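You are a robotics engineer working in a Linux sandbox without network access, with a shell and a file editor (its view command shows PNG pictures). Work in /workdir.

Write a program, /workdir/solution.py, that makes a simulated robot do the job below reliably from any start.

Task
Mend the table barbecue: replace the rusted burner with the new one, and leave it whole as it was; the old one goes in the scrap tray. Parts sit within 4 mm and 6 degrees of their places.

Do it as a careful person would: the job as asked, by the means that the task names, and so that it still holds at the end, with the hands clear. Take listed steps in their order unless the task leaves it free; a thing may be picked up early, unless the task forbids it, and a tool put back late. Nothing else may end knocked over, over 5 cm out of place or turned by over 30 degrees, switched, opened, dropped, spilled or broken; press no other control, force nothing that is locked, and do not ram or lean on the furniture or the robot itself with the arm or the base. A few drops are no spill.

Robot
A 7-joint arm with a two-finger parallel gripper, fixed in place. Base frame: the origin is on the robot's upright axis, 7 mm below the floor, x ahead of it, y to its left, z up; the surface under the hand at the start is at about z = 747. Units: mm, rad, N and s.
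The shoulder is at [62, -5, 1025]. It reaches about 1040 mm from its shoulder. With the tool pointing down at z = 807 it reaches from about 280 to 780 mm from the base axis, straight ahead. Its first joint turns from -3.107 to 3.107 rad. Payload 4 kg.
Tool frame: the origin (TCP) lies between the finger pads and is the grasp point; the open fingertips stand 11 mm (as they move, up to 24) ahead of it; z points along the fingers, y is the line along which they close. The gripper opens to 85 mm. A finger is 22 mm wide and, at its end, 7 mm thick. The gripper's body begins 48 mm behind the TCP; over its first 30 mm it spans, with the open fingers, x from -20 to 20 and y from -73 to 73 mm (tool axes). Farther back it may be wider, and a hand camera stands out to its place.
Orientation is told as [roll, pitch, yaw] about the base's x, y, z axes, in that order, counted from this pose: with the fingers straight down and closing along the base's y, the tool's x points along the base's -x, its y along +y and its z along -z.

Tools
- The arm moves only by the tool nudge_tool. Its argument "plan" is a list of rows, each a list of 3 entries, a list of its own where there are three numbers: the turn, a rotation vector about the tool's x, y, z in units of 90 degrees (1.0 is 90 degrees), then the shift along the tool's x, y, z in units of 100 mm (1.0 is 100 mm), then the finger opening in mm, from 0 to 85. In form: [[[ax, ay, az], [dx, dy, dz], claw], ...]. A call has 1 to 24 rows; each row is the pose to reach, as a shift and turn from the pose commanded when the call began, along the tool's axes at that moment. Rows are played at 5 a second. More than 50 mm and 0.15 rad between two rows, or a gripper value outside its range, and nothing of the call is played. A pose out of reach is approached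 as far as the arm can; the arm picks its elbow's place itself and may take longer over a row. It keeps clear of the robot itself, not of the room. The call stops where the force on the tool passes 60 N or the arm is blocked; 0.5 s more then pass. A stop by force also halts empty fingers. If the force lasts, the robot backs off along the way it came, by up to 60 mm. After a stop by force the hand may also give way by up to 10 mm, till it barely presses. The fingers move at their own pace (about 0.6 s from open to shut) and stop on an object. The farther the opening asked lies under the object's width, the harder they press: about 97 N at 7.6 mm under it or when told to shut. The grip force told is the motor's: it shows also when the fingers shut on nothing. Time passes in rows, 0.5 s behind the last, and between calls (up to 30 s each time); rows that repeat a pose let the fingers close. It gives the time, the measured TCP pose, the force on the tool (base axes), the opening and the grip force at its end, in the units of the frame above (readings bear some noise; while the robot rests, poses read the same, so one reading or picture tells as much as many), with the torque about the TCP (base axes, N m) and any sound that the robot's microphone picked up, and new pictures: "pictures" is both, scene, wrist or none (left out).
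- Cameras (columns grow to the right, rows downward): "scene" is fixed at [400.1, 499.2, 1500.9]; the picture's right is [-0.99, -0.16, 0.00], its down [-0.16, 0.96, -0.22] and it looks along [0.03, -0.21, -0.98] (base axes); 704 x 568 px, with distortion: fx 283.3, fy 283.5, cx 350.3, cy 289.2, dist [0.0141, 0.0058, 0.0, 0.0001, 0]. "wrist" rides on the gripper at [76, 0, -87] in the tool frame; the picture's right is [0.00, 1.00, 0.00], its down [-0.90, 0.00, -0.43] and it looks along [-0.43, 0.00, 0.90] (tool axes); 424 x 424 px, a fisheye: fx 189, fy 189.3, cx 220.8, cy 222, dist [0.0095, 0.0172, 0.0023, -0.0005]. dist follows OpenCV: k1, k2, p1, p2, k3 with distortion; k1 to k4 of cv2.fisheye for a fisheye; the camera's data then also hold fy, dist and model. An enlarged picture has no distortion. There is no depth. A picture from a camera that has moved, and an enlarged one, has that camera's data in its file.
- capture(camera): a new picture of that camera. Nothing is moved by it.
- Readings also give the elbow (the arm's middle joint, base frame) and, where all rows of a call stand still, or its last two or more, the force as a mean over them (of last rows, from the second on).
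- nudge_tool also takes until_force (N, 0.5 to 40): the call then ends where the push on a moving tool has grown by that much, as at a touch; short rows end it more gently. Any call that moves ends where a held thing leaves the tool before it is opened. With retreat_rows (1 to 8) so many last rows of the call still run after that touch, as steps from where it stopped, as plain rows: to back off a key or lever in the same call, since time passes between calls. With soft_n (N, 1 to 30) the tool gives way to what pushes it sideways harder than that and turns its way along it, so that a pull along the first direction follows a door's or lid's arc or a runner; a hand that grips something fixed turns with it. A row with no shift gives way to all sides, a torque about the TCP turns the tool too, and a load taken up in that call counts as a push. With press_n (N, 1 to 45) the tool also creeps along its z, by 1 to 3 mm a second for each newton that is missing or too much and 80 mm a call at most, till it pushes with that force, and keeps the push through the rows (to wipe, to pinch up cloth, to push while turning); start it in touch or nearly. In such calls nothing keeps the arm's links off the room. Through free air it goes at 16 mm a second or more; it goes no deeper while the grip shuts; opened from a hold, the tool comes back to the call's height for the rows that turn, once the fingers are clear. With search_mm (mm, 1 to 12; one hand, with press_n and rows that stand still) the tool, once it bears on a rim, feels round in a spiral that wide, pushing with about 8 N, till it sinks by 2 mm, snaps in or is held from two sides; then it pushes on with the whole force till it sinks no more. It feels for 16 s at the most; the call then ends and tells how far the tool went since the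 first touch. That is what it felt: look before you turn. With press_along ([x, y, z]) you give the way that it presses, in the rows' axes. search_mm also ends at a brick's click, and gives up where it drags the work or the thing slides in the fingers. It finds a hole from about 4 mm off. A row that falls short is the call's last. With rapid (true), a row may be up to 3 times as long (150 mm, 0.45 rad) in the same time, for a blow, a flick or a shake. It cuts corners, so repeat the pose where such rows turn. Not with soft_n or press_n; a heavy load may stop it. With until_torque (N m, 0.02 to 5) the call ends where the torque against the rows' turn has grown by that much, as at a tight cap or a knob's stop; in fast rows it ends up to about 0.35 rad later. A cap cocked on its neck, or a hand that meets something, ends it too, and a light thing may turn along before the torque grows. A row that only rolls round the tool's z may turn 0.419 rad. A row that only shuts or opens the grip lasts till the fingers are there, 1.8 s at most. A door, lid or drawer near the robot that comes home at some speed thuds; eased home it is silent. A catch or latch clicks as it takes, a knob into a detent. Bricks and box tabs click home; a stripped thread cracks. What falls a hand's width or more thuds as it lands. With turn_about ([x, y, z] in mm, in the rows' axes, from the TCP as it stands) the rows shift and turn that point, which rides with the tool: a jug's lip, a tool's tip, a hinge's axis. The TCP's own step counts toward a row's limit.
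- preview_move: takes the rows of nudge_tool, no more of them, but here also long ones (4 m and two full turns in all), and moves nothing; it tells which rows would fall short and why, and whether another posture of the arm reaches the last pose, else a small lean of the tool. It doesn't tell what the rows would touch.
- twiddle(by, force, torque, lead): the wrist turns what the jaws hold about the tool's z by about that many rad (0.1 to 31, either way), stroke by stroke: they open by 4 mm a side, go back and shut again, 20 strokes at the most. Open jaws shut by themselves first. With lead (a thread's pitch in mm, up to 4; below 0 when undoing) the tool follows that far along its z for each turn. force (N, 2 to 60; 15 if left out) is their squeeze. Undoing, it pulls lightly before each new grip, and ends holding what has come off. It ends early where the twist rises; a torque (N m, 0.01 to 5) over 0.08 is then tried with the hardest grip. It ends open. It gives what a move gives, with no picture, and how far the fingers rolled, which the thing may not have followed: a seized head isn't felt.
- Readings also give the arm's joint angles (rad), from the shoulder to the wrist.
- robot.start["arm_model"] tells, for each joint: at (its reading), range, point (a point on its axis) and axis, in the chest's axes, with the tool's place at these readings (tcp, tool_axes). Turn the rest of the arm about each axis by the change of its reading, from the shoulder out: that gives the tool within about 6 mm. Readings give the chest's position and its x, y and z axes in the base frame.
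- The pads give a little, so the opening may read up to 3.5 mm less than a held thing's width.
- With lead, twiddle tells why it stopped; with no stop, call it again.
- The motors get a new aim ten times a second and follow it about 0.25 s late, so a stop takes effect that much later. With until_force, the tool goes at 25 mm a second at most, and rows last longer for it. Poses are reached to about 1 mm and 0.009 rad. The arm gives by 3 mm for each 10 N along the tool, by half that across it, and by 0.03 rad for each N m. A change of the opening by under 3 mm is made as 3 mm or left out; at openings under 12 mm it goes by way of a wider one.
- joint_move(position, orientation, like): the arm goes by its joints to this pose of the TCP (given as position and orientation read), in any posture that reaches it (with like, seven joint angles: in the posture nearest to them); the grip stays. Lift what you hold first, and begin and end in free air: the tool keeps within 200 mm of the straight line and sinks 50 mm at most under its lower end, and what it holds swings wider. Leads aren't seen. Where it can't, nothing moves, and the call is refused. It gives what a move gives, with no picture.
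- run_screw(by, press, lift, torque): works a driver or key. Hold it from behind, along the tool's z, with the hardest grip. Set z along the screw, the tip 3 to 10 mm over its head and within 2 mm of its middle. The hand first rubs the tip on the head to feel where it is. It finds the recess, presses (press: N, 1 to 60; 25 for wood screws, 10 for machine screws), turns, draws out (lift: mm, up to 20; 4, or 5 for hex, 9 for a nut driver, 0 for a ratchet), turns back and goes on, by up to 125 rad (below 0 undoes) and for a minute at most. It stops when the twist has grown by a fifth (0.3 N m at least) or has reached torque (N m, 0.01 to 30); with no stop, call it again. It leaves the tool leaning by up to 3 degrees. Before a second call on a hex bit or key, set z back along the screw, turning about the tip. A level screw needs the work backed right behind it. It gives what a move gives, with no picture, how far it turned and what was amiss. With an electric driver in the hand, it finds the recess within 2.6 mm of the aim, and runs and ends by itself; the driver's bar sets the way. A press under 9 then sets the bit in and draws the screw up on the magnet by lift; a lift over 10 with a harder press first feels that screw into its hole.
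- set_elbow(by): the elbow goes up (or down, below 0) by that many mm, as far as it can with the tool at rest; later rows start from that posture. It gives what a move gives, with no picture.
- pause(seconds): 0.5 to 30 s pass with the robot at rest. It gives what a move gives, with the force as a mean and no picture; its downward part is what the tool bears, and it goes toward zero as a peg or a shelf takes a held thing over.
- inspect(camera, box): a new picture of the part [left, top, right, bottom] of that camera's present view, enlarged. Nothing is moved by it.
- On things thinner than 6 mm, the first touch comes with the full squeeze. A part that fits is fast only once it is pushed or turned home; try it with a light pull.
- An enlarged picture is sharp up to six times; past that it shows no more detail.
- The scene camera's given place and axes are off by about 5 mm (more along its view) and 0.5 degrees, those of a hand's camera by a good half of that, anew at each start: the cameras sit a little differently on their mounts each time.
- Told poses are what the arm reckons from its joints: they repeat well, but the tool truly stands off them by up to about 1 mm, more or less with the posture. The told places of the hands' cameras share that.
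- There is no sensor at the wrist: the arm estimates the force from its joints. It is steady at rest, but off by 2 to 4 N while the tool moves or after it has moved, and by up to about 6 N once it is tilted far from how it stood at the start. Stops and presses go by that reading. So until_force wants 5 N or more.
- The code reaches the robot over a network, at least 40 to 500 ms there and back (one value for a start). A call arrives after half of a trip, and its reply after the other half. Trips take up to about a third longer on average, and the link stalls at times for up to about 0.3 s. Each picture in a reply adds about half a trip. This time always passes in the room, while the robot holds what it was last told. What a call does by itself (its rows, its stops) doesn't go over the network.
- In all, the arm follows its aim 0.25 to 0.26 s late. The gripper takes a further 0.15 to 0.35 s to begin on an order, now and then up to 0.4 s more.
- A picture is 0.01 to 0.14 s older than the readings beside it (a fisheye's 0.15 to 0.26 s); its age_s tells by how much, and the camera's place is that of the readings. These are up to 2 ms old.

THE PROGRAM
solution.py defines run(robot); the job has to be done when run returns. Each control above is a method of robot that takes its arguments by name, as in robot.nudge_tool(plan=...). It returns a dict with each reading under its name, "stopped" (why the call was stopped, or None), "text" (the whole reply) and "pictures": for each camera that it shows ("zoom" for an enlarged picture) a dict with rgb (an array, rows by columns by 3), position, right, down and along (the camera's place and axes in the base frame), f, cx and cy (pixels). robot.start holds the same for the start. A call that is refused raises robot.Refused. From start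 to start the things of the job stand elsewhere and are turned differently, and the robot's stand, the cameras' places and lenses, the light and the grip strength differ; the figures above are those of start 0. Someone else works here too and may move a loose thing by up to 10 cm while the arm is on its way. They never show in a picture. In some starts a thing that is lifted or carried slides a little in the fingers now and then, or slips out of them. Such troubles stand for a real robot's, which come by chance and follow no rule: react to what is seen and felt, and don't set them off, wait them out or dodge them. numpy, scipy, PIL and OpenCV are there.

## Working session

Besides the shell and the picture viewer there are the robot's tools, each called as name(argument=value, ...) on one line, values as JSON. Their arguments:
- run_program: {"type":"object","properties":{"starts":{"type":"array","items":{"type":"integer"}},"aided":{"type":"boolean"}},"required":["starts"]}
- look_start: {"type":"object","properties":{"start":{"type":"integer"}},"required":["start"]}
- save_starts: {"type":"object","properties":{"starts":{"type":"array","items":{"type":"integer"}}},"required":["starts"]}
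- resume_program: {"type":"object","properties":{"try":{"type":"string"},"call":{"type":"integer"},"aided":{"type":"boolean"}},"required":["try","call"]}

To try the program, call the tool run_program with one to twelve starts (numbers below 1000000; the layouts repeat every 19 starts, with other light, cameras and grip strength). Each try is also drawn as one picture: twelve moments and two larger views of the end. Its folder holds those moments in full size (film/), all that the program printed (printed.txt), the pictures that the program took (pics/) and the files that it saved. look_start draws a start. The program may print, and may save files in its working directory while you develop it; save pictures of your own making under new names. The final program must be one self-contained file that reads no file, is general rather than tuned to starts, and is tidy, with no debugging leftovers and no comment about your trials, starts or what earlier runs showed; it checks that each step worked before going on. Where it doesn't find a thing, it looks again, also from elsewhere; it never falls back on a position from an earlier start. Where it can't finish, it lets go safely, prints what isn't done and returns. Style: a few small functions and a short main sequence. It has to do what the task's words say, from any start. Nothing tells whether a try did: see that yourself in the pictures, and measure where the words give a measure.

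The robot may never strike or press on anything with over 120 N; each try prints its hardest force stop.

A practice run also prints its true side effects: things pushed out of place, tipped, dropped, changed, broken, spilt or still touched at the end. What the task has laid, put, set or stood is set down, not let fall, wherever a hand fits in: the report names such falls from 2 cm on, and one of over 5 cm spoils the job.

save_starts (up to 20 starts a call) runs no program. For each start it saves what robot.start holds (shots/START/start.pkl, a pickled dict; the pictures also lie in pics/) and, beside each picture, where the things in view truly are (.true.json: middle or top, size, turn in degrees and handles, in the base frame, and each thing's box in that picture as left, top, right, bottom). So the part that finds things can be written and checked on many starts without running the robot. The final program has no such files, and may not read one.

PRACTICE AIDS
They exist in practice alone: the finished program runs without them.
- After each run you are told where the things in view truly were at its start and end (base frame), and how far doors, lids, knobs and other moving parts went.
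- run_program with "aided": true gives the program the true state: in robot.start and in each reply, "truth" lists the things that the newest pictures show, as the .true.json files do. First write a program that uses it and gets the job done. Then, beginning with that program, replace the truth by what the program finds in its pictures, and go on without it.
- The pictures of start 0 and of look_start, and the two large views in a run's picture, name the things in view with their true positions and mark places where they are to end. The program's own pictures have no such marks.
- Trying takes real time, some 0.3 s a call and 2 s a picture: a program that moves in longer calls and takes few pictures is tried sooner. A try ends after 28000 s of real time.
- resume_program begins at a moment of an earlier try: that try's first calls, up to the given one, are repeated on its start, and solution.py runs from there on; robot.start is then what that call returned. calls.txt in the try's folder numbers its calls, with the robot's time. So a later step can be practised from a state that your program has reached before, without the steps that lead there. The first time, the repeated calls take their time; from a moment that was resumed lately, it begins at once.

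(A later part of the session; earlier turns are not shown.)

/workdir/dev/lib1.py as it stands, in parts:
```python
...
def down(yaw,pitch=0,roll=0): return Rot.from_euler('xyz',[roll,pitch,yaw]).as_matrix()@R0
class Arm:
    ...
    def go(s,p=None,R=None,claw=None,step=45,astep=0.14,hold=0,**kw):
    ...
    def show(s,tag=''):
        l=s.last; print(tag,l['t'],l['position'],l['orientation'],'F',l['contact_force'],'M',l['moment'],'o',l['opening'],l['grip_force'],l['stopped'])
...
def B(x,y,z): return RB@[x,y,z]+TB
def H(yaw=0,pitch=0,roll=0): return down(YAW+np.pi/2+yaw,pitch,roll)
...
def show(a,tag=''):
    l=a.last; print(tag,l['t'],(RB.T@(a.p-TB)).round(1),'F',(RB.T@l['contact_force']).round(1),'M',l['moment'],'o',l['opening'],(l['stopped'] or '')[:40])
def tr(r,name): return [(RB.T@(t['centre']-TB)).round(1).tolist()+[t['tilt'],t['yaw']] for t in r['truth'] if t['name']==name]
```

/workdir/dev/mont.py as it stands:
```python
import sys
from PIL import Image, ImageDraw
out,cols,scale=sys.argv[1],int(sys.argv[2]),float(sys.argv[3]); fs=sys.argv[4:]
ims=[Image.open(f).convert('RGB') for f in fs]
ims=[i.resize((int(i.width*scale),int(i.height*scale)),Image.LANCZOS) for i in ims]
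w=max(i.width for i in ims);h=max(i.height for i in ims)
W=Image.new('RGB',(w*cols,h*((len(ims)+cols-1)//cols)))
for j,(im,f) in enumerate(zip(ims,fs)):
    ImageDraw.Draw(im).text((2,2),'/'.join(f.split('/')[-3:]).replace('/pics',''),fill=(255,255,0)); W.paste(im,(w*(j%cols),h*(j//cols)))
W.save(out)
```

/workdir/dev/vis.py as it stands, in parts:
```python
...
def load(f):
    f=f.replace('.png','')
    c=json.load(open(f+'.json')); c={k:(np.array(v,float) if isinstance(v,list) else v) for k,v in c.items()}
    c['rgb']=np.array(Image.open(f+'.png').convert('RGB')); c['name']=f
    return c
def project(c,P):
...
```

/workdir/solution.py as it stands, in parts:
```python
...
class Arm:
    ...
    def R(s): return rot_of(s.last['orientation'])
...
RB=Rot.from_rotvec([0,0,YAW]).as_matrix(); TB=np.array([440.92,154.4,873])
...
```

View /tmp/a.png

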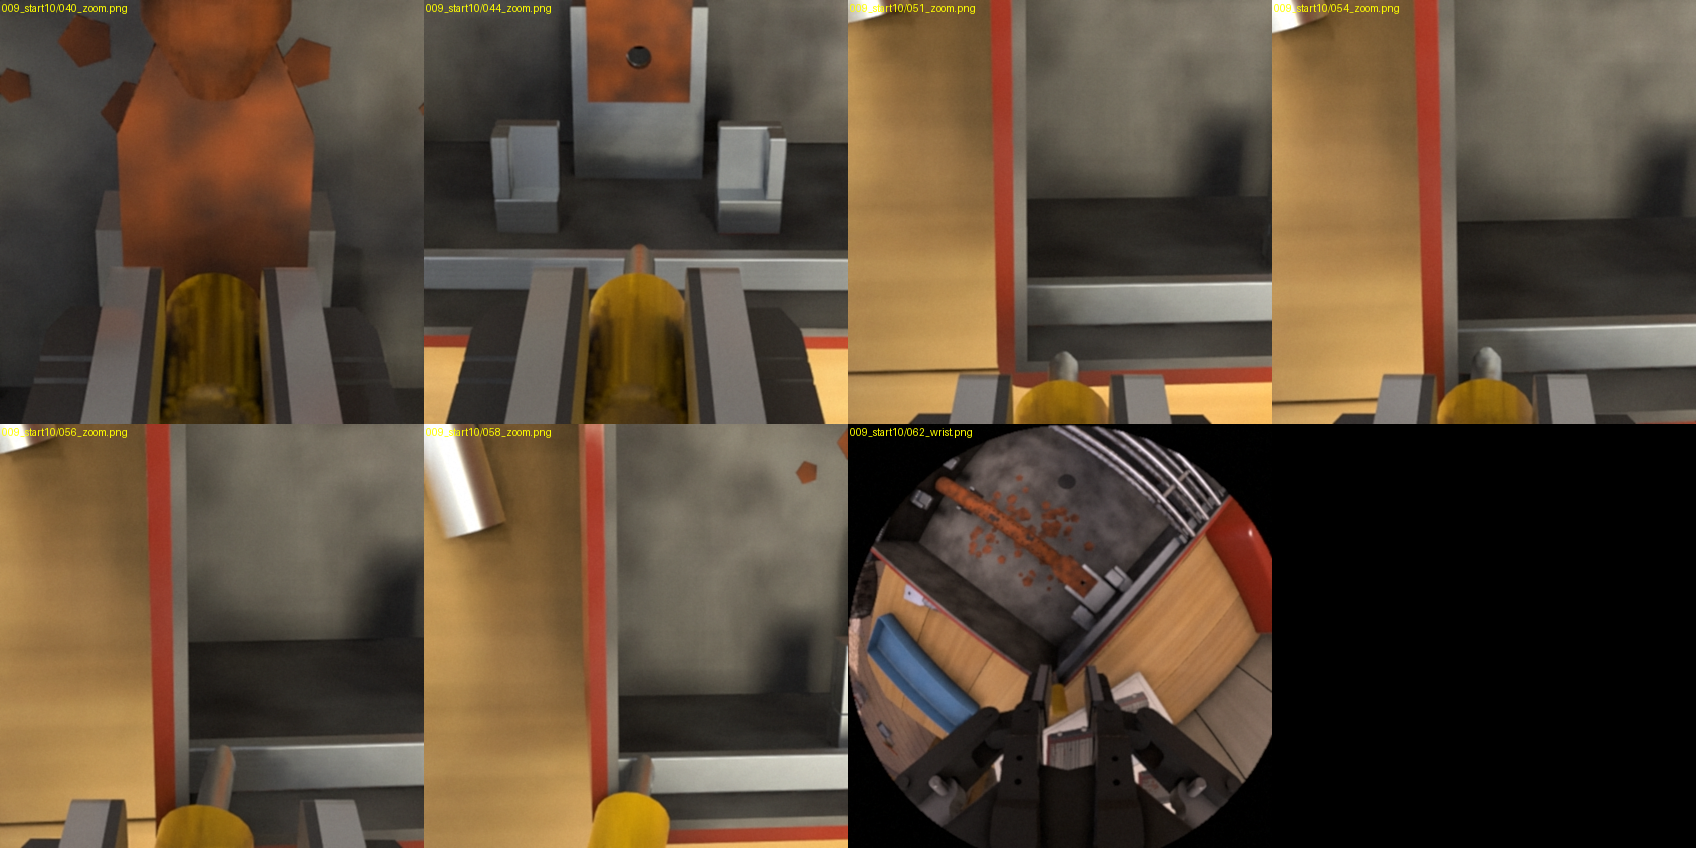

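```bash
cd /workdir; tail -5 runs/009_start10/calls.txt; cat dev/lib1.py > solution.py; cat >> solution.py <<'EOF'
def run(robot):
    a=Arm(robot)
    a.go(a.p+[0,0,60]); a.go(B(90,0,60),H(),claw=36)
    cp,cR=a.p,a.R
    def cmd(d,w=(0,0,0),n=1):
        nonlocal cp,cR
        d=np.array(d,float);w=np.array(w,float)
        j0=np.array(a.last['joint angles'])
        a.last=robot.nudge_tool(plan=[[list(w*i/n/(np.pi/2)),list(d*i/n/100),a.claw] for i in range(1,n+1)],pictures='none')
        cp=cp+cR@d; cR=cR@Rot.from_rotvec(w).as_matrix()
        print(d,w,'err',(cR.T@(a.p-cp)).round(1),(Rot.from_matrix(cR.T@a.R).as_rotvec()*1000).round(0))
    for d in [(0,0,0)]*3+[(.3,0,0)]*3+[(0,1,0)]*3+[(0,0,2)]*4+[(0,0,10),(0,0,-10)]*2+[(0,0,0)]: cmd(d)
    cmd((0,0,-20),n=8);cmd((0,0,20),n=8);cmd((0,0,-20),n=8);cmd((0,0,20),n=8)
    a.go(B(90,-8,-20),H(),step=20)
    a.go(B(90,-8,-58),H(),step=10,until_force=8); show(a)
    a.go(claw=0,hold=1); show(a,'grip')
    robot.capture(camera='wrist')
    for k in range(5):
        a.go(B(90,-8+4*(k+1),-58),H(),step=2); show(a,'back')
        if k in(1,2,3): robot.inspect(camera='wrist',box=[180,40,260,120])
    r=robot.inspect(camera='wrist',box=[180,40,260,120]); print(tr(r,'rusted burner'))
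EOF
```

```text
44 67.7 s nudge_tool
45 68.0 s inspect
46 78.9 s pause
47 81.6 s nudge_tool
48 81.9 s capture
```

resume_program(try="runs/009_start10", call=46, aided=true)

```text
start 10: the program ran to its end; ended at 124 s after 37 calls; force stops 0; side effects: tg burner old is still touched; picture: runs/010_start10/film.png
truly, at the start (base frame, mm): burner middle [433.0, 244.0, 804.0], turned -90.0 degrees; burner middle [412.0, -89.0, 754.0], turned 104.0 degrees; flame tent middle [441.0, 244.0, 838.0], turned -90.0 degrees; flame tent middle [440.0, 64.0, 838.0], turned -90.0 degrees; wire grate middle [441.0, 244.0, 857.0], turned -90.0 degrees; wire grate middle [440.0, 64.0, 857.0], turned -90.0 degrees; scrap top [391.0, -262.0, 748.0], turned -101.0 degrees; scrap tray middle [391.0, -262.0, 762.0], turned -101.0 degrees; leaflet middle [761.0, -202.0, 873.0], turned -102.0 degrees; second barbecue dial middle [282.0, 66.0, 805.0], turned to -0.0 degrees (shut 0.0, open 90.0)
truly, at the end (base frame, mm): burner middle [432.0, 243.0, 804.0], turned -91.0 degrees; burner middle [412.0, -89.0, 754.0], turned 104.0 degrees; flame tent middle [441.0, 243.0, 838.0], turned -91.0 degrees; flame tent middle [440.0, 243.0, 883.0], turned -90.0 degrees; wire grate middle [442.0, 243.0, 857.0], turned -90.0 degrees; wire grate middle [440.0, 243.0, 870.0], turned -91.0 degrees; burner pin middle [538.0, 242.0, 810.0], turned -91.0 degrees; rusted burner middle [450.0, 64.0, 804.0], turned -91.0 degrees; scrap top [391.0, -262.0, 748.0], turned -101.0 degrees; table barbecue middle [434.0, 154.0, 808.0], turned -91.0 degrees; second barbecue dial middle [281.0, 66.0, 805.0], turned to 0.0 degrees (shut 0.0, open 90.0); first barbecue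 dial middle [283.0, 245.0, 805.0], turned to 0.0 degrees (shut 0.0, open 90.0); scrap tray middle [391.0, -262.0, 762.0], turned -101.0 degrees; leaflet middle [761.0, -202.0, 873.0], turned -102.0 degrees
truly, parts that move: second barbecue dial turns from 0 (shut) to 90 (open) degrees: -0 at the start, -0 to -0 on the way, 0 at the end; first barbecue dial turns from 0 (shut) to 90 (open) degrees: 0 at the start, 0 to 0 on the way, 0 at the end
[0. 0. 0.] [0. 0. 0.] err [-0.5 -0.3 -0.1] [-0.  2.  0.]
[0. 0. 0.] [0. 0. 0.] err [-0.5 -0.3 -0.1] [-0.  2.  0.]
[0. 0. 0.] [0. 0. 0.] err [-0.5 -0.3 -0.1] [-0.  2.  0.]
[0.3 0.  0. ] [0. 0. 0.] err [-0.7 -0.3 -0.1] [-0.  2.  0.]
[0.3 0.  0. ] [0. 0. 0.] err [-1.  -0.3 -0.1] [-0.  2.  0.]
[0.3 0.  0. ] [0. 0. 0.] err [-0.4  0.2  0.1] [-0.  2.  0.]
[0. 1. 0.] [0. 0. 0.] err [-1.   0.1 -0.2] [-0.  2.  0.]
[0. 1. 0.] [0. 0. 0.] err [-0.8 -0.5 -0.1] [-0.  2.  0.]
[0. 1. 0.] [0. 0. 0.] err [-1.3 -0.5 -0.2] [-0.  2.  0.]
[0. 0. 2.] [0. 0. 0.] err [-0.4 -0.   0. ] [-0.  2.  0.]
[0. 0. 2.] [0. 0. 0.] err [-0.7  0.1 -0.6] [-0.  2.  0.]
[0. 0. 2.] [0. 0. 0.] err [-0.8 -0.  -0.3] [-0.  2.  0.]
[0. 0. 2.] [0. 0. 0.] err [-0.7  0.2 -0.1] [-0.  2.  0.]
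[ 0.  0. 10.] [0. 0. 0.] err [-0.7  0.1 -0.3] [ 0.  3. -1.]
[  0.   0. -10.] [0. 0. 0.] err [-0.7  0.4 -0.3] [-2.  2. -1.]
[ 0.  0. 10.] [0. 0. 0.] err [-1.2 -0.2  0.3] [ 0.  3. -1.]
[  0.   0. -10.] [0. 0. 0.] err [-0.9  0.2 -0.5] [-2.  2. -1.]
[0. 0. 0.] [0. 0. 0.] err [-0.8 -0.  -0.2] [ 0.  2. -1.]
[  0.   0. -20.] [0. 0. 0.] err [-1.4  0.1 -0.1] [ 0.  2. -1.]
[ 0.  0. 20.] [0. 0. 0.] err [-1.1 -0.   0.2] [ 0.  2. -1.]
[  0.   0. -20.] [0. 0. 0.] err [-0.8 -0.1 -0.3] [ 0.  2. -1.]
[ 0.  0. 20.] [0. 0. 0.] err [-1.3  0.2 -0.2] [ 0.  3. -1.]
 114.0 [ 90.   -7.9 -57.7] F [0.5 0.7 1.8] M [-0.06, 0.09, 0.1] o 35.6 
grip 115.6 [ 89.8  -7.9 -57.4] F [0.7 1.  1.3] M [-0.05, 0.14, 0.12] o 18.9 
back 117.3 [ 89.9  -3.5 -57.4] F [1.2 1.7 3.8] M [0.02, 0.26, 0.06] o 18.9 
back 118.6 [ 89.8   0.1 -57.4] F [1.2 0.1 4.6] M [0.16, -0.34, 0.11] o 18.9 
back 120.2 [ 89.7   3.5 -57.4] F [-0.3 -0.9  8.2] M [0.0, 0.01, 0.06] o 18.9 
back 122.1 [ 90.    8.1 -57.7] F [0.8 0.6 6.6] M [0.14, -0.03, 0.12] o 18.9 
back 123.8 [ 90.7  12.  -57.6] F [-1.3 -1.9 10.1] M [-0.31, 0.02, 0.11] o 18.9 
[[90.3, 9.8, -69.0, 0, -91.0]]
```

```bash
cd /workdir; R=$(ls -d runs/* | tail -1); P=$R/pics;  python3 dev/mont.py /tmp/a.png 5 .9 $(ls $P/*.png | tail -n 5)
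```

```text
(no output)
```

View /tmp/a.png

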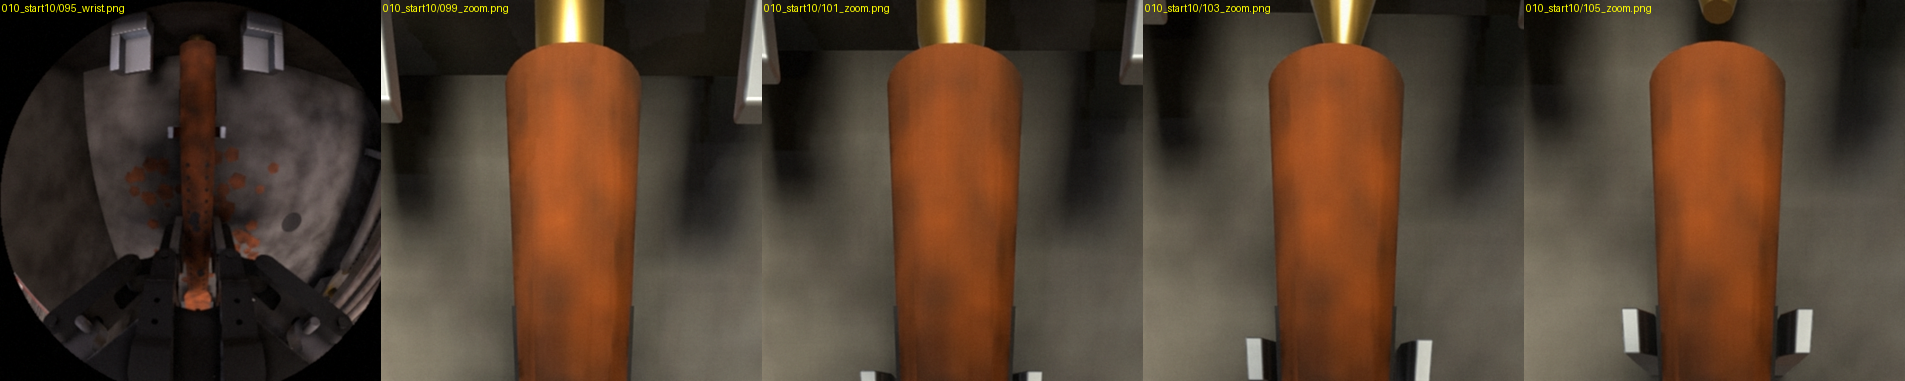

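```bash
cd /workdir; python3 -c "
import json
print({(t['name'],t['tilt']) for i in range(19) for c in('scene','wrist') for t in json.load(open(f'shots/{i}/pics/000_{c}.true.json'))['things'] if 'tilt' in t})"
cat dev/lib1.py > solution.py; cat >> solution.py <<'EOF'
def run(robot):
    a=Arm(robot)
    def j(t): print(t,a.last['position'],a.last['orientation'],a.last['joint angles'],a.last['elbow'],a.last['stopped'])
    j('start')
    a.go([440,64,1000],down(0));j('bay')
    a.go([440,244,1000],down(0));j('left')
    a.go([440,64,1000],down(0));j('bay')
    for y in(.8,1.6,2.4,3.14,4.0,4.8,5.6,6.28):
        a.go([440,64,1000],down(y));j(y)
    r=robot.joint_move(position=[440,64,1000],orientation=[0,0,3.1415],like=[.2,.3,0,1.6,0,1.3,0]);a.last=r;j('jm');print(r['text'])
    robot.capture(camera='wrist')
    robot.capture(camera='scene')
    a.go([440,244,1000],down(3.14));j('left')
    a.go([300,0,930],down(3.14));j('near')
    a.go([300,-300,930],down(3.14));j('tray')
    print(robot.preview_move(plan=[[[0,0,0],[5,0,0],85]])['text'])
    print(robot.preview_move(plan=[[[0,0,0],[1,0,0],85]]))
EOF
```

```text
{('burner', 0), ('leaflet', 0), ('flame tent', 0), ('table barbecue', 0), ('wire grate', 0), ('scrap tray', 0)}
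```

run_program(starts=[10])

```text
start 10: the program ran to its end; ended at 43 s after 19 calls; force stops 0; side effects: none; picture: runs/011_start10/film.png
truly, at the start (base frame, mm): burner middle [433.0, 244.0, 804.0], turned -90.0 degrees; burner middle [412.0, -89.0, 754.0], turned 104.0 degrees; flame tent middle [441.0, 244.0, 838.0], turned -90.0 degrees; flame tent middle [440.0, 64.0, 838.0], turned -90.0 degrees; wire grate middle [441.0, 244.0, 857.0], turned -90.0 degrees; wire grate middle [440.0, 64.0, 857.0], turned -90.0 degrees; scrap top [391.0, -262.0, 748.0], turned -101.0 degrees; scrap tray middle [391.0, -262.0, 762.0], turned -101.0 degrees; leaflet middle [761.0, -202.0, 873.0], turned -102.0 degrees; second barbecue dial middle [282.0, 66.0, 805.0], turned to -0.0 degrees (shut 0.0, open 90.0)
truly, at the end (base frame, mm): burner middle [412.0, -89.0, 754.0], turned 104.0 degrees; flame tent middle [441.0, 244.0, 838.0], turned -90.0 degrees; flame tent middle [440.0, 64.0, 838.0], turned -90.0 degrees; wire grate middle [441.0, 244.0, 857.0], turned -90.0 degrees; wire grate middle [440.0, 64.0, 857.0], turned -90.0 degrees; scrap top [391.0, -262.0, 748.0], turned -101.0 degrees; scrap tray middle [391.0, -262.0, 762.0], turned -101.0 degrees; second barbecue dial middle [282.0, 66.0, 805.0], turned to -0.0 degrees (shut 0.0, open 90.0)
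truly, parts that move: second barbecue dial turns from 0 (shut) to 90 (open) degrees: -0 at the start, -0 to -0 on the way, -0 at the end; first barbecue dial turns from 0 (shut) to 90 (open) degrees: -0 at the start, -0 to -0 on the way, -0 at the end
-0.215, 1.187, -3.065] [148.1, 81.0, 1428.1] None
left [440.7, 242.4, 999.9] [0.0, 0.0, 0.0] [1.353, 0.686, 1.4, 1.567, -0.679, 1.464, -3.06] [129.0, 263.1, 1346.1] None
bay [440.3, 66.4, 999.8] [-0.002, 0.0, 0.0] [1.143, 0.565, 1.51, 1.775, -0.578, 1.365, -2.655] [165.8, 205.9, 1377.0] None
0.8 [440.0, 63.3, 999.7] [0.004, 0.0, 0.799] [1.061, 0.421, 1.272, 1.773, -0.424, 1.269, -2.023] [155.1, 149.9, 1405.9] None
1.6 [440.3, 64.1, 1000.0] [-0.002, -0.005, 1.601] [0.939, 0.328, 1.033, 1.772, -0.305, 1.213, -1.361] [150.2, 107.8, 1421.0] None
2.4 [439.3, 64.3, 1000.3] [0.004, 0.002, 2.396] [0.829, 0.286, 0.857, 1.768, -0.227, 1.196, -0.653] [148.9, 86.1, 1427.1] None
3.14 [439.9, 63.1, 1000.0] [0.002, 0.0, -3.133] [0.696, 0.258, 0.679, 1.766, -0.173, 1.178, 0.04] [150.1, 66.0, 1431.1] None
4.0 [440.3, 63.8, 999.8] [-0.002, 0.005, -2.286] [0.593, 0.244, 0.546, 1.765, -0.141, 1.169, 0.85] [149.9, 52.8, 1432.1] None
4.8 [440.1, 64.3, 999.9] [0.0, 0.0, -1.487] [0.475, 0.236, 0.387, 1.758, -0.094, 1.168, 1.595] [151.9, 41.1, 1433.1] None
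5.6 [439.9, 64.6, 1000.2] [0.002, -0.002, -0.679] [0.396, 0.229, 0.288, 1.758, -0.072, 1.162, 2.375] [152.1, 32.0, 1434.1] None
6.28 [439.7, 63.6, 1000.1] [-0.004, 0.005, -0.003] [0.295, 0.234, 0.164, 1.745, -0.038, 1.171, 3.018] [155.9, 23.1, 1434.1] None
jm [439.8, 64.0, 1000.2] [0.0, -0.003, -3.14] [0.251, 0.232, 0.11, 1.747, -0.028, 1.168, -0.131] [156.0, 19.0, 1434.1] None
t: 34.4
position: [439.8, 64.0, 1000.2]
orientation: [0.0, -0.003, -3.14]
contact_force: [0.3, -0.4, 0.9]
moment: [-0.02, 0.17, -0.07]
opening: 85.1
grip_force: 0.0
joint angles: [0.251, 0.232, 0.11, 1.747, -0.028, 1.168, -0.131]
elbow: [156.0, 19.0, 1434.1]
chest position: [0.0, 0.3, 1025.0]
chest axes: [[1.0, 0.0, 0.0], [0.0, 1.0, 0.0], [0.0, 0.0, 1.0]]
left [440.4, 244.4, 999.8] [0.002, 0.005, 3.133] [0.576, 0.379, 0.005, 1.539, 0.003, 1.222, -0.579] [193.1, 80.0, 1416.0] None
near [299.9, -1.2, 930.1] [-0.009, -0.002, -3.14] [0.168, 0.002, 0.192, 2.283, -0.012, 0.857, 0.033] [62.8, -5.0, 1445.9] None
tray [302.8, -298.7, 932.2] [0.002, 0.002, -3.137] [-0.489, 0.332, 0.525, 1.897, -0.199, 0.962, 1.108] [180.0, -71.0, 1421.8] None
would fall short: row 1 (row 1: joint 4 at its end (1 is at the shoulder); short by 104.0 mm and 0.0 rad; no clear posture reaches the last pose from here; it does with the tool turned by [0.0, -0.524, 0.0] rad about the base axes)
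{'stopped': None, 'text': 'every row is in reach', 'every row is in reach': '', 'pictures': {}}
```

```bash
cd /workdir; cat > dev/aided.py <<'EOF'
import numpy as np, cv2
from scipy.spatial.transform import Rotation as Rot
DOWN=np.diag([-1.,1,-1]); UP=np.array([0,0,1.]); AXIS=np.array([60.,0,0])
def turn(v): return Rot.from_rotvec(v).as_matrix()
def wrap(a): return (a+np.pi)%(2*np.pi)-np.pi
def bearing(p): return np.arctan2(p[1],p[0]-60)
def tips(w): return np.sqrt(57.15**2-(w/2-6)**2)-33
def hand(heading,lean=(0,0,0)): return turn(lean)@turn([0,0,heading+np.pi])@DOWN
class Arm:
    def __init__(s,robot):
        s.robot=robot; s.read(robot.start); s.p=s.at.copy(); s.R=s.axes.copy(); s.claw=85.
        s.lean=np.zeros(3); h=np.arctan2(s.R[1,0],s.R[0,0]); j=robot.start['joint angles'][6]+bearing(s.p); s.heading=j+wrap(h-j)
    def read(s,r):
        s.last=r; s.at=np.array(r['position'],float); s.axes=Rot.from_euler('xyz',r['orientation']).as_matrix()@DOWN
    def move(s,p=None,heading=None,lean=None,claw=None,step=40,**kw):
        p=s.p.copy() if p is None else np.array(p,float)
        if heading is None: heading=s.heading
        elif abs(wrap(heading-s.heading))>.5: heading=bearing(p)+wrap(heading-bearing(p))
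        else: heading=s.heading+wrap(heading-s.heading)
        lean=s.lean if lean is None else np.array(lean,float)
        if claw is not None: s.claw=float(claw)
        a=np.r_[s.p,s.heading,s.lean]; b=np.r_[p,heading,lean]
        n=int(max(np.linalg.norm((b-a)[:3])/step,np.linalg.norm((b-a)[3:])/.12))+1
        way=np.linspace(a,b,n+1)
        for i in range(0,n,24):
            part=way[i+1:i+25]
            rows=[[list(Rot.from_matrix(s.R.T@hand(w[3],w[4:])).as_rotvec()/(np.pi/2)),list(s.R.T@(w[:3]-s.p)/100),s.claw] for w in part]
            s.read(s.robot.nudge_tool(plan=rows,pictures='none',**kw))
            w=part[-1]
            if s.last['stopped']:
                d=(b-a)[:3]; k=np.clip((s.at-a[:3])@d/(d@d+1e-9),0,1); w=a+k*(b-a)
            s.p,s.heading,s.lean=w[:3].copy(),w[3],w[4:].copy(); s.R=hand(w[3],w[4:])
            if np.linalg.norm(s.last['contact_force'])<4.5:
                s.p+=.4*(s.at-s.p); s.R=s.R@turn(.3*Rot.from_matrix(s.R.T@s.axes).as_rotvec())
            if s.last['stopped']:
                if 'changed by as much' not in s.last['stopped']: print('STOP',s.last['t'],s.last['stopped'])
                return False
        return True
    def grip(s,w):
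        s.move(claw=w); return s.last['opening']
def run(robot):
    a=Arm(robot)
    T=robot.start['truth']; g=[np.array(t['centre']) for t in T if t['name']=='wire grate']; G=[t for t in T if t['name']=='wire grate'][0]
    s=G['size'][1]/261; c=(g[0]+g[1])/2; d=g[1]-g[0]; yaw=np.arctan2(d[1],d[0]); yaw=(np.radians(G['yaw'])+yaw)/2
    TB=c+[0,0,15.6*s]; RB=turn([0,0,yaw]); h=yaw+np.pi/2
    B=lambda x,y,z,dz=0:TB+RB@[x,y,z]*s+[0,0,dz]
    def things(name):
        return [t for t in robot.capture(camera='wrist')['truth'] if t['name']==name]
    def near(name,p):
        ts=things(name)
        return min(ts,key=lambda t:np.linalg.norm(t['centre']-p)) if ts else None
    def log(tag,name=None):
        l=a.last; x=''
        if name:
            t=near(name,a.at)
            if t: x=f"inhand {(a.axes.T@(t['centre']-a.at)).round(0)} tilt {t['tilt']} B {(RB.T@(t['centre']-TB)/s).round(0)}"
        print(tag,l['t'],(RB.T@(a.at-TB)/s).round(1),'F',(RB.T@l['contact_force']).round(0),'o',l['opening'],'S' if l['stopped'] else '',x)
    def take(p,hd,w,tag,name,lean=(0,0,0)):
        z=hand(hd,lean)[:,2]
        a.move(p-z*35,hd,lean,claw=w); a.move(p,step=8,until_force=10); a.grip(0); log('took '+tag,name)
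    def put(p,w,tag,name):
        z=a.R[:,2]
        a.move(p-z*12,step=15,until_force=12); log('over '+tag,name); a.move(p+z*.5,step=4,until_force=7); log('put '+tag); a.grip(w); a.move(a.p-z*35,step=15)
    def carry(p,z,hd=None,lean=None):
        if a.p[2]<z: a.move([*a.p[:2],z],step=20)
        a.move([*p[:2],z],hd,lean,step=30)
    zg=tips(29)-8; zt=tips(56*s)-8; zb=24-8
    carry(B(90,0,0),max(a.p[2],TB[2]+140),h)
    take(B(90,0,-11.4,zg),h,40*s,'grate','wire grate'); carry(B(-88,0,0),B(0,0,50)[2]); put(B(-88,0,1.6,zg),40*s,'grate','wire grate')
    carry(B(90,0,0),B(0,0,55)[2]); take(B(90,0,-46.3,zt),h,70*s,'tent','flame tent'); carry(B(-100,0,0),B(0,0,45)[2]); put(B(-100,0,2,zt),66*s,'tent','flame tent')
    carry(B(90,92,0),B(0,0,65)[2]); 
    tip=np.array([4,0,32+18*s]); pp=B(90,96,-84)
    take(pp-hand(h)@tip,h,23,'pin','burner pin'); a.move(a.p+[0,0,22],step=4)
    opts=[]
    for sy in(-1,1):
        out=RB@[1,sy,0]/2**.5; lean=np.cross(UP,out)*np.radians(23); hd=np.arctan2(-out[1],-out[0]); R=hand(hd,lean)
        p=B(170.5,125.1*sy,-13.4)-R@tip; opts.append((abs(np.linalg.norm(p-R[:,2]*310-[60,0,1025])-480),p,hd,lean))
    print([round(o[0]) for o in opts]); _,pk,hd,lean=min(opts,key=lambda o:o[0])
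    carry(pk-hand(hd,lean)[:,2]*40,B(0,0,80)[2],hd,lean); put(pk,23,'pin','burner pin'); log('parked','burner pin')
    carry(B(90,-8,0),B(0,0,80)[2],h,[0,0,0]); take(B(90,-8,-68.6,zb),h,36,'old','rusted burner')
    a.move(B(90,12,-68.3,zb),step=4,until_force=20); log('slid'); a.move(B(90,12,-50,zb),step=6,until_force=10); a.move(B(90,1,-36,zb),step=6,until_force=10); log('free','rusted burner')
    carry(B(200,0,0),B(0,0,45)[2]); carry(B(300,0,0),B(0,0,45)[2]); 
    t=things('scrap tray')[0]; th=np.radians(t['yaw']+90); th=h+wrap(2*(th-h))/2; p=np.array([*t['centre'][:2],t['foot_top_z'][0]+4+9.5*s+zb]); print('tray',t)
    carry(p,a.p[2],th); put(p,36,'old','rusted burner')
    carry(B(280,0,0),B(0,0,70)[2]); t=near('burner',B(280,0,-120)); print('new',t['centre'],t['yaw'],(RB.T@(t['centre']-TB)/s).round(0)); th=np.radians(t['yaw']+90)
    carry(t['centre'],B(0,0,70)[2],th); t=near('burner',B(280,0,-120)); print('new',t['centre'],t['yaw']); th=np.radians(t['yaw']+90)
    take(t['centre']+UP*(zb+.5),th,36,'new','burner'); print(a.last['joint angles'])
    carry(a.p,B(0,0,45)[2]); carry(B(90,0,0),B(0,0,45)[2],h); a.move(B(90,0,-36,zb),step=15,until_force=10); log('in','burner')
    a.move(B(90,11,-50,zb),step=6,until_force=10); a.move(B(90,11,-68.6,zb),step=4,until_force=7); log('down')
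    a.move(B(90,-8.6,-68.4,zb),step=4,until_force=12); log('on','burner'); a.grip(36); a.move(a.p+UP*40,step=15)
    carry(pk-hand(hd,lean)[:,2]*40,B(0,0,80)[2]); a.move(None,hd,lean); log('see','burner pin'); take(pk,hd,26,'pin','burner pin',lean)
    a.move(a.p-a.R[:,2]*30,step=10); carry(pp-hand(h)@tip,B(0,0,80)[2],h,[0,0,0]); a.move(pp-hand(h)@tip+UP*22,step=15); log('above','burner pin')
    a.move(pp-hand(h)@tip-UP*4,step=3,until_force=25); log('pinned','burner pin'); a.grip(23); a.move(a.p+UP*40,step=15)
    carry(B(-100,0,0),B(0,0,70)[2]); t=near('flame tent',B(-100,0,12)); take(np.array([*t['centre'][:2],t['foot_top_z'][0]+zt]),h,66*s,'tent','flame tent')
    carry(B(90,0,0),B(0,0,45)[2]); put(B(90,0,-46.3,zt),70*s,'tent','flame tent')
    carry(B(-88,0,0),B(0,0,55)[2]); take(B(-88,0,1.6,zg),h,40*s,'grate','wire grate'); carry(B(90,0,0),B(0,0,50)[2]); put(B(90,0,-11.4,zg),40*s,'grate','wire grate')
    a.move(B(60,-30,150))
    for t in robot.capture(camera='wrist')['truth']:
        if 'size' in t and 'centre' in t: print('END',t['name'],(RB.T@(t['centre']-TB)/s).round(0),t['tilt'],round(np.degrees(wrap(np.radians(t['yaw'])-yaw))))
EOF
cp dev/aided.py solution.py
```

```text
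(no output)
```

run_program(starts=[10], aided=true)

```text
start 10: the program ran to its end; ended at 218 s after 129 calls; force stops 0; side effects: none; picture: runs/012_start10/film.png
truly, at the start (base frame, mm): burner middle [433.0, 244.0, 804.0], turned -90.0 degrees; burner middle [412.0, -89.0, 754.0], turned 104.0 degrees; flame tent middle [441.0, 244.0, 838.0], turned -90.0 degrees; flame tent middle [440.0, 64.0, 838.0], turned -90.0 degrees; wire grate middle [441.0, 244.0, 857.0], turned -90.0 degrees; wire grate middle [440.0, 64.0, 857.0], turned -90.0 degrees; scrap top [391.0, -262.0, 748.0], turned -101.0 degrees; scrap tray middle [391.0, -262.0, 762.0], turned -101.0 degrees; leaflet middle [761.0, -202.0, 873.0], turned -102.0 degrees; second barbecue dial middle [282.0, 66.0, 805.0], turned to -0.0 degrees (shut 0.0, open 90.0)
truly, at the end (base frame, mm): burner middle [412.0, -89.0, 754.0], turned 104.0 degrees; flame tent middle [441.0, 243.0, 838.0], turned -90.0 degrees; flame tent middle [440.0, 64.0, 838.0], turned -91.0 degrees; wire grate middle [441.0, 243.0, 857.0], turned -90.0 degrees; wire grate middle [441.0, 64.0, 857.0], turned -90.0 degrees; burner pin middle [550.0, 179.0, 785.0], turned 85.0 degrees; rusted burner middle [389.0, -262.0, 758.0], turned -101.0 degrees; scrap top [391.0, -262.0, 748.0], turned -101.0 degrees; table barbecue middle [434.0, 154.0, 808.0], turned -90.0 degrees; second barbecue dial middle [281.0, 66.0, 805.0], turned to 0.0 degrees (shut 0.0, open 90.0); first barbecue dial middle [283.0, 245.0, 805.0], turned to 0.0 degrees (shut 0.0, open 90.0); scrap tray middle [391.0, -262.0, 762.0], turned -101.0 degrees
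truly, parts that move: second barbecue dial turns from 0 (shut) to 90 (open) degrees: -0 at the start, -0 to -0 on the way, 0 at the end; first barbecue dial turns from 0 (shut) to 90 (open) degrees: -0 at the start, -0 to -0 on the way, 0 at the end
 1. -0.  3.] o 14.0  
parked 68.2 [196.1 151.6  63.5] F [ 0. -0.  1.] o 22.8  inhand [ 6. -1. 64.] tilt 24 B [176. 129.   6.]
took old 79.7 [ 90.   -7.6 -52.3] F [-0.  1.  2.] o 19.1  inhand [-2. -0. 16.] tilt 0 B [ 90.  -9. -69.]
slid 81.9 [ 90.3  12.4 -52.2] F [0. 0. 4.] o 19.1  
free 85.1 [ 89.9   0.6 -20. ] F [ 1.  0. -1.] o 19.1  inhand [-1.  0. 17.] tilt 0 B [ 90.  -0. -37.]
tray {'name': 'scrap tray', 'centre': [391.0, -262.0, 762.0], 'size': [114.0, 271.0, 35.0], 'yaw': -101.0, 'tilt': 0, 'foot_top_z': [744.0, 779.0]}
over old 99.8 [416.  -48.5 -86.9] F [1. 1. 0.] o 19.1  inhand [-2.  0. 16.] tilt 0 B [ 416.  -50. -103.]
put old 101.8 [416.5 -48.4 -99.2] F [-1.  2.  1.] o 19.1  
new [412.0, -89.0, 754.0] 104.0 [ 243.  -28. -119.]
new [412.0, -89.0, 754.0] 104.0
took new 119.6 [245.9 -26.2 -67.5] F [-0.  1.  2.] o 0.0  inhand [ 1.  3. 51.] tilt 0 B [ 243.  -28. -119.]
[0.017, 0.545, 0.387, 2.112, -0.4, 0.559, -2.236]
in 133.3 [ 90.   -0.2 -20.1] F [1. 0. 2.] o 0.0  inhand [-28. 153.  98.] tilt 0 B [ 243.  -28. -119.]
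down 137.3 [ 90.3  11.1 -52.7] F [1. 1. 3.] o 0.0  
on 139.1 [ 89.5  -8.7 -52.6] F [-0.  1.  3.] o 0.0  inhand [-19. 154.  66.] tilt 0 B [ 243.  -28. -119.]
see 151.7 [198.1 152.7  79.4] F [0. 0. 2.] o 36.1  inhand [ 1. -0. 80.] tilt 24 B [176. 129.   6.]
took pin 157.4 [186.9 141.6  31.4] F [0. 1. 2.] o 14.0  inhand [ 5. -0. 29.] tilt 25 B [176. 130.   6.]
above 167.7 [ 90.3  92.1 -12.3] F [ 1.  0. -0.] o 14.0  inhand [ 5.  0. 29.] tilt 2 B [ 91.  97. -42.]
pinned 170.8 [ 90.7  94.7 -20. ] F [-0.  0.  0.] o 14.0 S inhand [ 4. -0. 28.] tilt 6 B [ 91.  99. -48.]
took tent 183.7 [-100.2    0.7   16. ] F [ 1. -1.  0.] o 56.4  inhand [-1.  0.  1.] tilt 0 B [-100.    0.   15.]
over tent 191.2 [ 89.4  -0.4 -23.3] F [0. 1. 0.] o 56.4  inhand [-1.  1.  0.] tilt 0 B [ 90.  -1. -24.]
put tent 193.3 [ 89.6  -0.1 -34.1] F [-0. -1. -0.] o 56.4  
took grate 204.8 [-87.9  -0.1  17.5] F [-0.  1.  2.] o 28.8  inhand [ 0.  1. 20.] tilt 0 B [-87.   0.  -3.]
over grate 210.8 [89.5 -0.2 15.9] F [ 0. -0. -3.] o 28.3  inhand [ 1.  1. 19.] tilt 0 B [90.  1. -4.]
put grate 212.9 [89.4  0.2  4.8] F [-1. -1.  0.] o 28.3  
END burner [ 243.  -28. -119.] 0 -166
END flame tent [-89.   0. -35.] 0 0
END flame tent [ 90.  -0. -35.] 0 -1
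END wire grate [-89.   0. -16.] 0 0
END wire grate [ 90.   1. -16.] 0 0
END burner pin [-25. 109. -88.] 90 175
END rusted burner [ 416.  -50. -115.] 0 -11
END table barbecue [  0.  -6. -65.] 0 0
END scrap tray [ 416.  -48. -111.] 0 -11
```

```bash
cd /workdir; R=$(ls -d runs/* | tail -1); cat $R/printed.txt | head -28
```

```text
took grate 12.8 [89.7  0.5  3.8] F [ 1. -0.  2.] o 28.8  inhand [-1.  0. 19.] tilt 0 B [ 90.  -0. -16.]
over grate 18.4 [-87.9   0.4  29.2] F [ 1.  1. -1.] o 28.8  inhand [-1.  1. 20.] tilt 0 B [-87.  -1.   9.]
put grate 20.5 [-87.9   0.7  17. ] F [1. 1. 2.] o 28.8  
took tent 31.8 [ 89.8  -0.2 -33.9] F [0. 1. 1.] o 56.4  inhand [-0.  0.  1.] tilt 0 B [ 90.  -0. -35.]
over tent 37.6 [-100.     0.    24.4] F [ 0.  0. -0.] o 56.4  inhand [-1.  0.  1.] tilt 0 B [-100.   -1.   23.]
put tent 39.9 [-100.7    0.7   16.4] F [-0. -1.  1.] o 56.4 S 
took pin 51.6 [ 89.7  91.4 -34.5] F [0. 2. 2.] o 14.0  inhand [ 4. -0. 28.] tilt 0 B [ 90.  96. -63.]
[227, 160]
over pin 63.1 [190.8 144.8  42.1] F [1. 0. 2.] o 14.0  inhand [ 6. -1. 28.] tilt 23 B [180. 133.  18.]
put pin 65.2 [186.7 141.7  31. ] F [ 1. -0.  3.] o 14.0  
parked 68.2 [196.1 151.6  63.5] F [ 0. -0.  1.] o 22.8  inhand [ 6. -1. 64.] tilt 24 B [176. 129.   6.]
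took old 79.7 [ 90.   -7.6 -52.3] F [-0.  1.  2.] o 19.1  inhand [-2. -0. 16.] tilt 0 B [ 90.  -9. -69.]
slid 81.9 [ 90.3  12.4 -52.2] F [0. 0. 4.] o 19.1  
free 85.1 [ 89.9   0.6 -20. ] F [ 1.  0. -1.] o 19.1  inhand [-1.  0. 17.] tilt 0 B [ 90.  -0. -37.]
tray {'name': 'scrap tray', 'centre': [391.0, -262.0, 762.0], 'size': [114.0, 271.0, 35.0], 'yaw': -101.0, 'tilt': 0, 'foot_top_z': [744.0, 779.0]}
over old 99.8 [416.  -48.5 -86.9] F [1. 1. 0.] o 19.1  inhand [-2.  0. 16.] tilt 0 B [ 416.  -50. -103.]
put old 101.8 [416.5 -48.4 -99.2] F [-1.  2.  1.] o 19.1  
new [412.0, -89.0, 754.0] 104.0 [ 243.  -28. -119.]
new [412.0, -89.0, 754.0] 104.0
took new 119.6 [245.9 -26.2 -67.5] F [-0.  1.  2.] o 0.0  inhand [ 1.  3. 51.] tilt 0 B [ 243.  -28. -119.]
[0.017, 0.545, 0.387, 2.112, -0.4, 0.559, -2.236]
in 133.3 [ 90.   -0.2 -20.1] F [1. 0. 2.] o 0.0  inhand [-28. 153.  98.] tilt 0 B [ 243.  -28. -119.]
down 137.3 [ 90.3  11.1 -52.7] F [1. 1. 3.] o 0.0  
on 139.1 [ 89.5  -8.7 -52.6] F [-0.  1.  3.] o 0.0  inhand [-19. 154.  66.] tilt 0 B [ 243.  -28. -119.]
see 151.7 [198.1 152.7  79.4] F [0. 0. 2.] o 36.1  inhand [ 1. -0. 80.] tilt 24 B [176. 129.   6.]
took pin 157.4 [186.9 141.6  31.4] F [0. 1. 2.] o 14.0  inhand [ 5. -0. 29.] tilt 25 B [176. 130.   6.]
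above 167.7 [ 90.3  92.1 -12.3] F [ 1.  0. -0.] o 14.0  inhand [ 5.  0. 29.] tilt 2 B [ 91.  97. -42.]
pinned 170.8 [ 90.7  94.7 -20. ] F [-0.  0.  0.] o 14.0 S inhand [ 4. -0. 28.] tilt 6 B [ 91.  99. -48.]
```

```bash
cd /workdir; sed -n '1,/^def run/p' dev/aided.py > solution.py; cat >> solution.py <<'EOF'
    a=Arm(robot); c=robot.start['pictures']['scene']
    import pickle; out=[]
    def shot(box):
        r=robot.inspect(camera='scene',box=box); out.append((r['pictures']['zoom'],a.at,a.axes))
    P=np.array([480,-120,1080.])
    d=P+[0,0,90]-c['position']; h=np.arctan2(d[1],d[0])
    u,v=c['cx']+c['f']*(d@c['right'])/(d@c['along']),c['cy']+c['f']*(d@c['down'])/(d@c['along'])
    box=[int(u-70),int(max(0,v-60)),int(u+70),int(max(0,v-60))+120]
    lean=np.cross(UP,[np.cos(h),np.sin(h),0])*.4
    a.move(P,h,lean,claw=30); shot(box)
    a.move(P,h+np.pi/2,lean); shot(box)
    pickle.dump(out,open('hand.pkl','wb'))
EOF
```

```text
(no output)
```

run_program(starts=[10], aided=true)

```text
start 10: the program ran to its end; ended at 9 s after 4 calls; force stops 0; side effects: none; picture: runs/013_start10/film.png
truly, at the start (base frame, mm): burner middle [433.0, 244.0, 804.0], turned -90.0 degrees; burner middle [412.0, -89.0, 754.0], turned 104.0 degrees; flame tent middle [441.0, 244.0, 838.0], turned -90.0 degrees; flame tent middle [440.0, 64.0, 838.0], turned -90.0 degrees; wire grate middle [441.0, 244.0, 857.0], turned -90.0 degrees; wire grate middle [440.0, 64.0, 857.0], turned -90.0 degrees; scrap top [391.0, -262.0, 748.0], turned -101.0 degrees; scrap tray middle [391.0, -262.0, 762.0], turned -101.0 degrees; leaflet middle [761.0, -202.0, 873.0], turned -102.0 degrees; second barbecue dial middle [282.0, 66.0, 805.0], turned to -0.0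 degrees (shut 0.0, open 90.0)
truly, at the end (base frame, mm): burner middle [433.0, 244.0, 804.0], turned -90.0 degrees; burner middle [412.0, -89.0, 754.0], turned 104.0 degrees; flame tent middle [441.0, 244.0, 838.0], turned -90.0 degrees; flame tent middle [440.0, 64.0, 838.0], turned -90.0 degrees; wire grate middle [441.0, 244.0, 857.0], turned -90.0 degrees; wire grate middle [440.0, 64.0, 857.0], turned -90.0 degrees; scrap top [391.0, -262.0, 748.0], turned -101.0 degrees; scrap tray middle [391.0, -262.0, 762.0], turned -101.0 degrees; leaflet middle [761.0, -202.0, 873.0], turned -102.0 degrees; second barbecue dial middle [282.0, 66.0, 805.0], turned to -0.0 degrees (shut 0.0, open 90.0); table barbecue middle [434.0, 154.0, 808.0], turned -90.0 degrees
truly, parts that move: second barbecue dial turns from 0 (shut) to 90 (open) degrees: -0 at the start, -0 to -0 on the way, -0 at the end
```

```bash
cd /workdir; R=$(ls -d runs/* | tail -1); ls $R; python3 - <<EOF
import sys,pickle; sys.path.insert(0,'dev')
from vis import *
ims=[]
for k,(c,p,R) in enumerate(pickle.load(open('$R/hand.pkl','rb'))):
    a,z=np.meshgrid(np.arange(-130,130,.4),np.arange(-230,40,.4))
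    P=p+a[...,None]*R[:,1-k]+z[...,None]*R[:,2]
    uv=project(c,P).astype(np.float32); im=cv2.remap(c['rgb'],uv[...,0],uv[...,1],cv2.INTER_LINEAR); im=(255*(im/255)**.6).astype(np.uint8)
    for t in range(-120,130,20): cv2.line(im,(int((t+130)/.4),0),(int((t+130)/.4),700),(0,255,0) if t==0 else (0,120,255),1); cv2.putText(im,str(t),(int((t+130)/.4),12),0,.35,(255,0,0))
    for t in range(-220,40,20): cv2.line(im,(0,int((t+230)/.4)),(700,int((t+230)/.4)),(0,255,0) if t==0 else (0,120,255),1); cv2.putText(im,str(t),(0,int((t+230)/.4)),0,.35,(255,0,0))
    ims.append(im)
Image.fromarray(np.hstack(ims)).save('/tmp/a.png')
EOF
```

```text
calls.txt
film
film.png
hand.pkl
pics
printed.txt
solution.py
```

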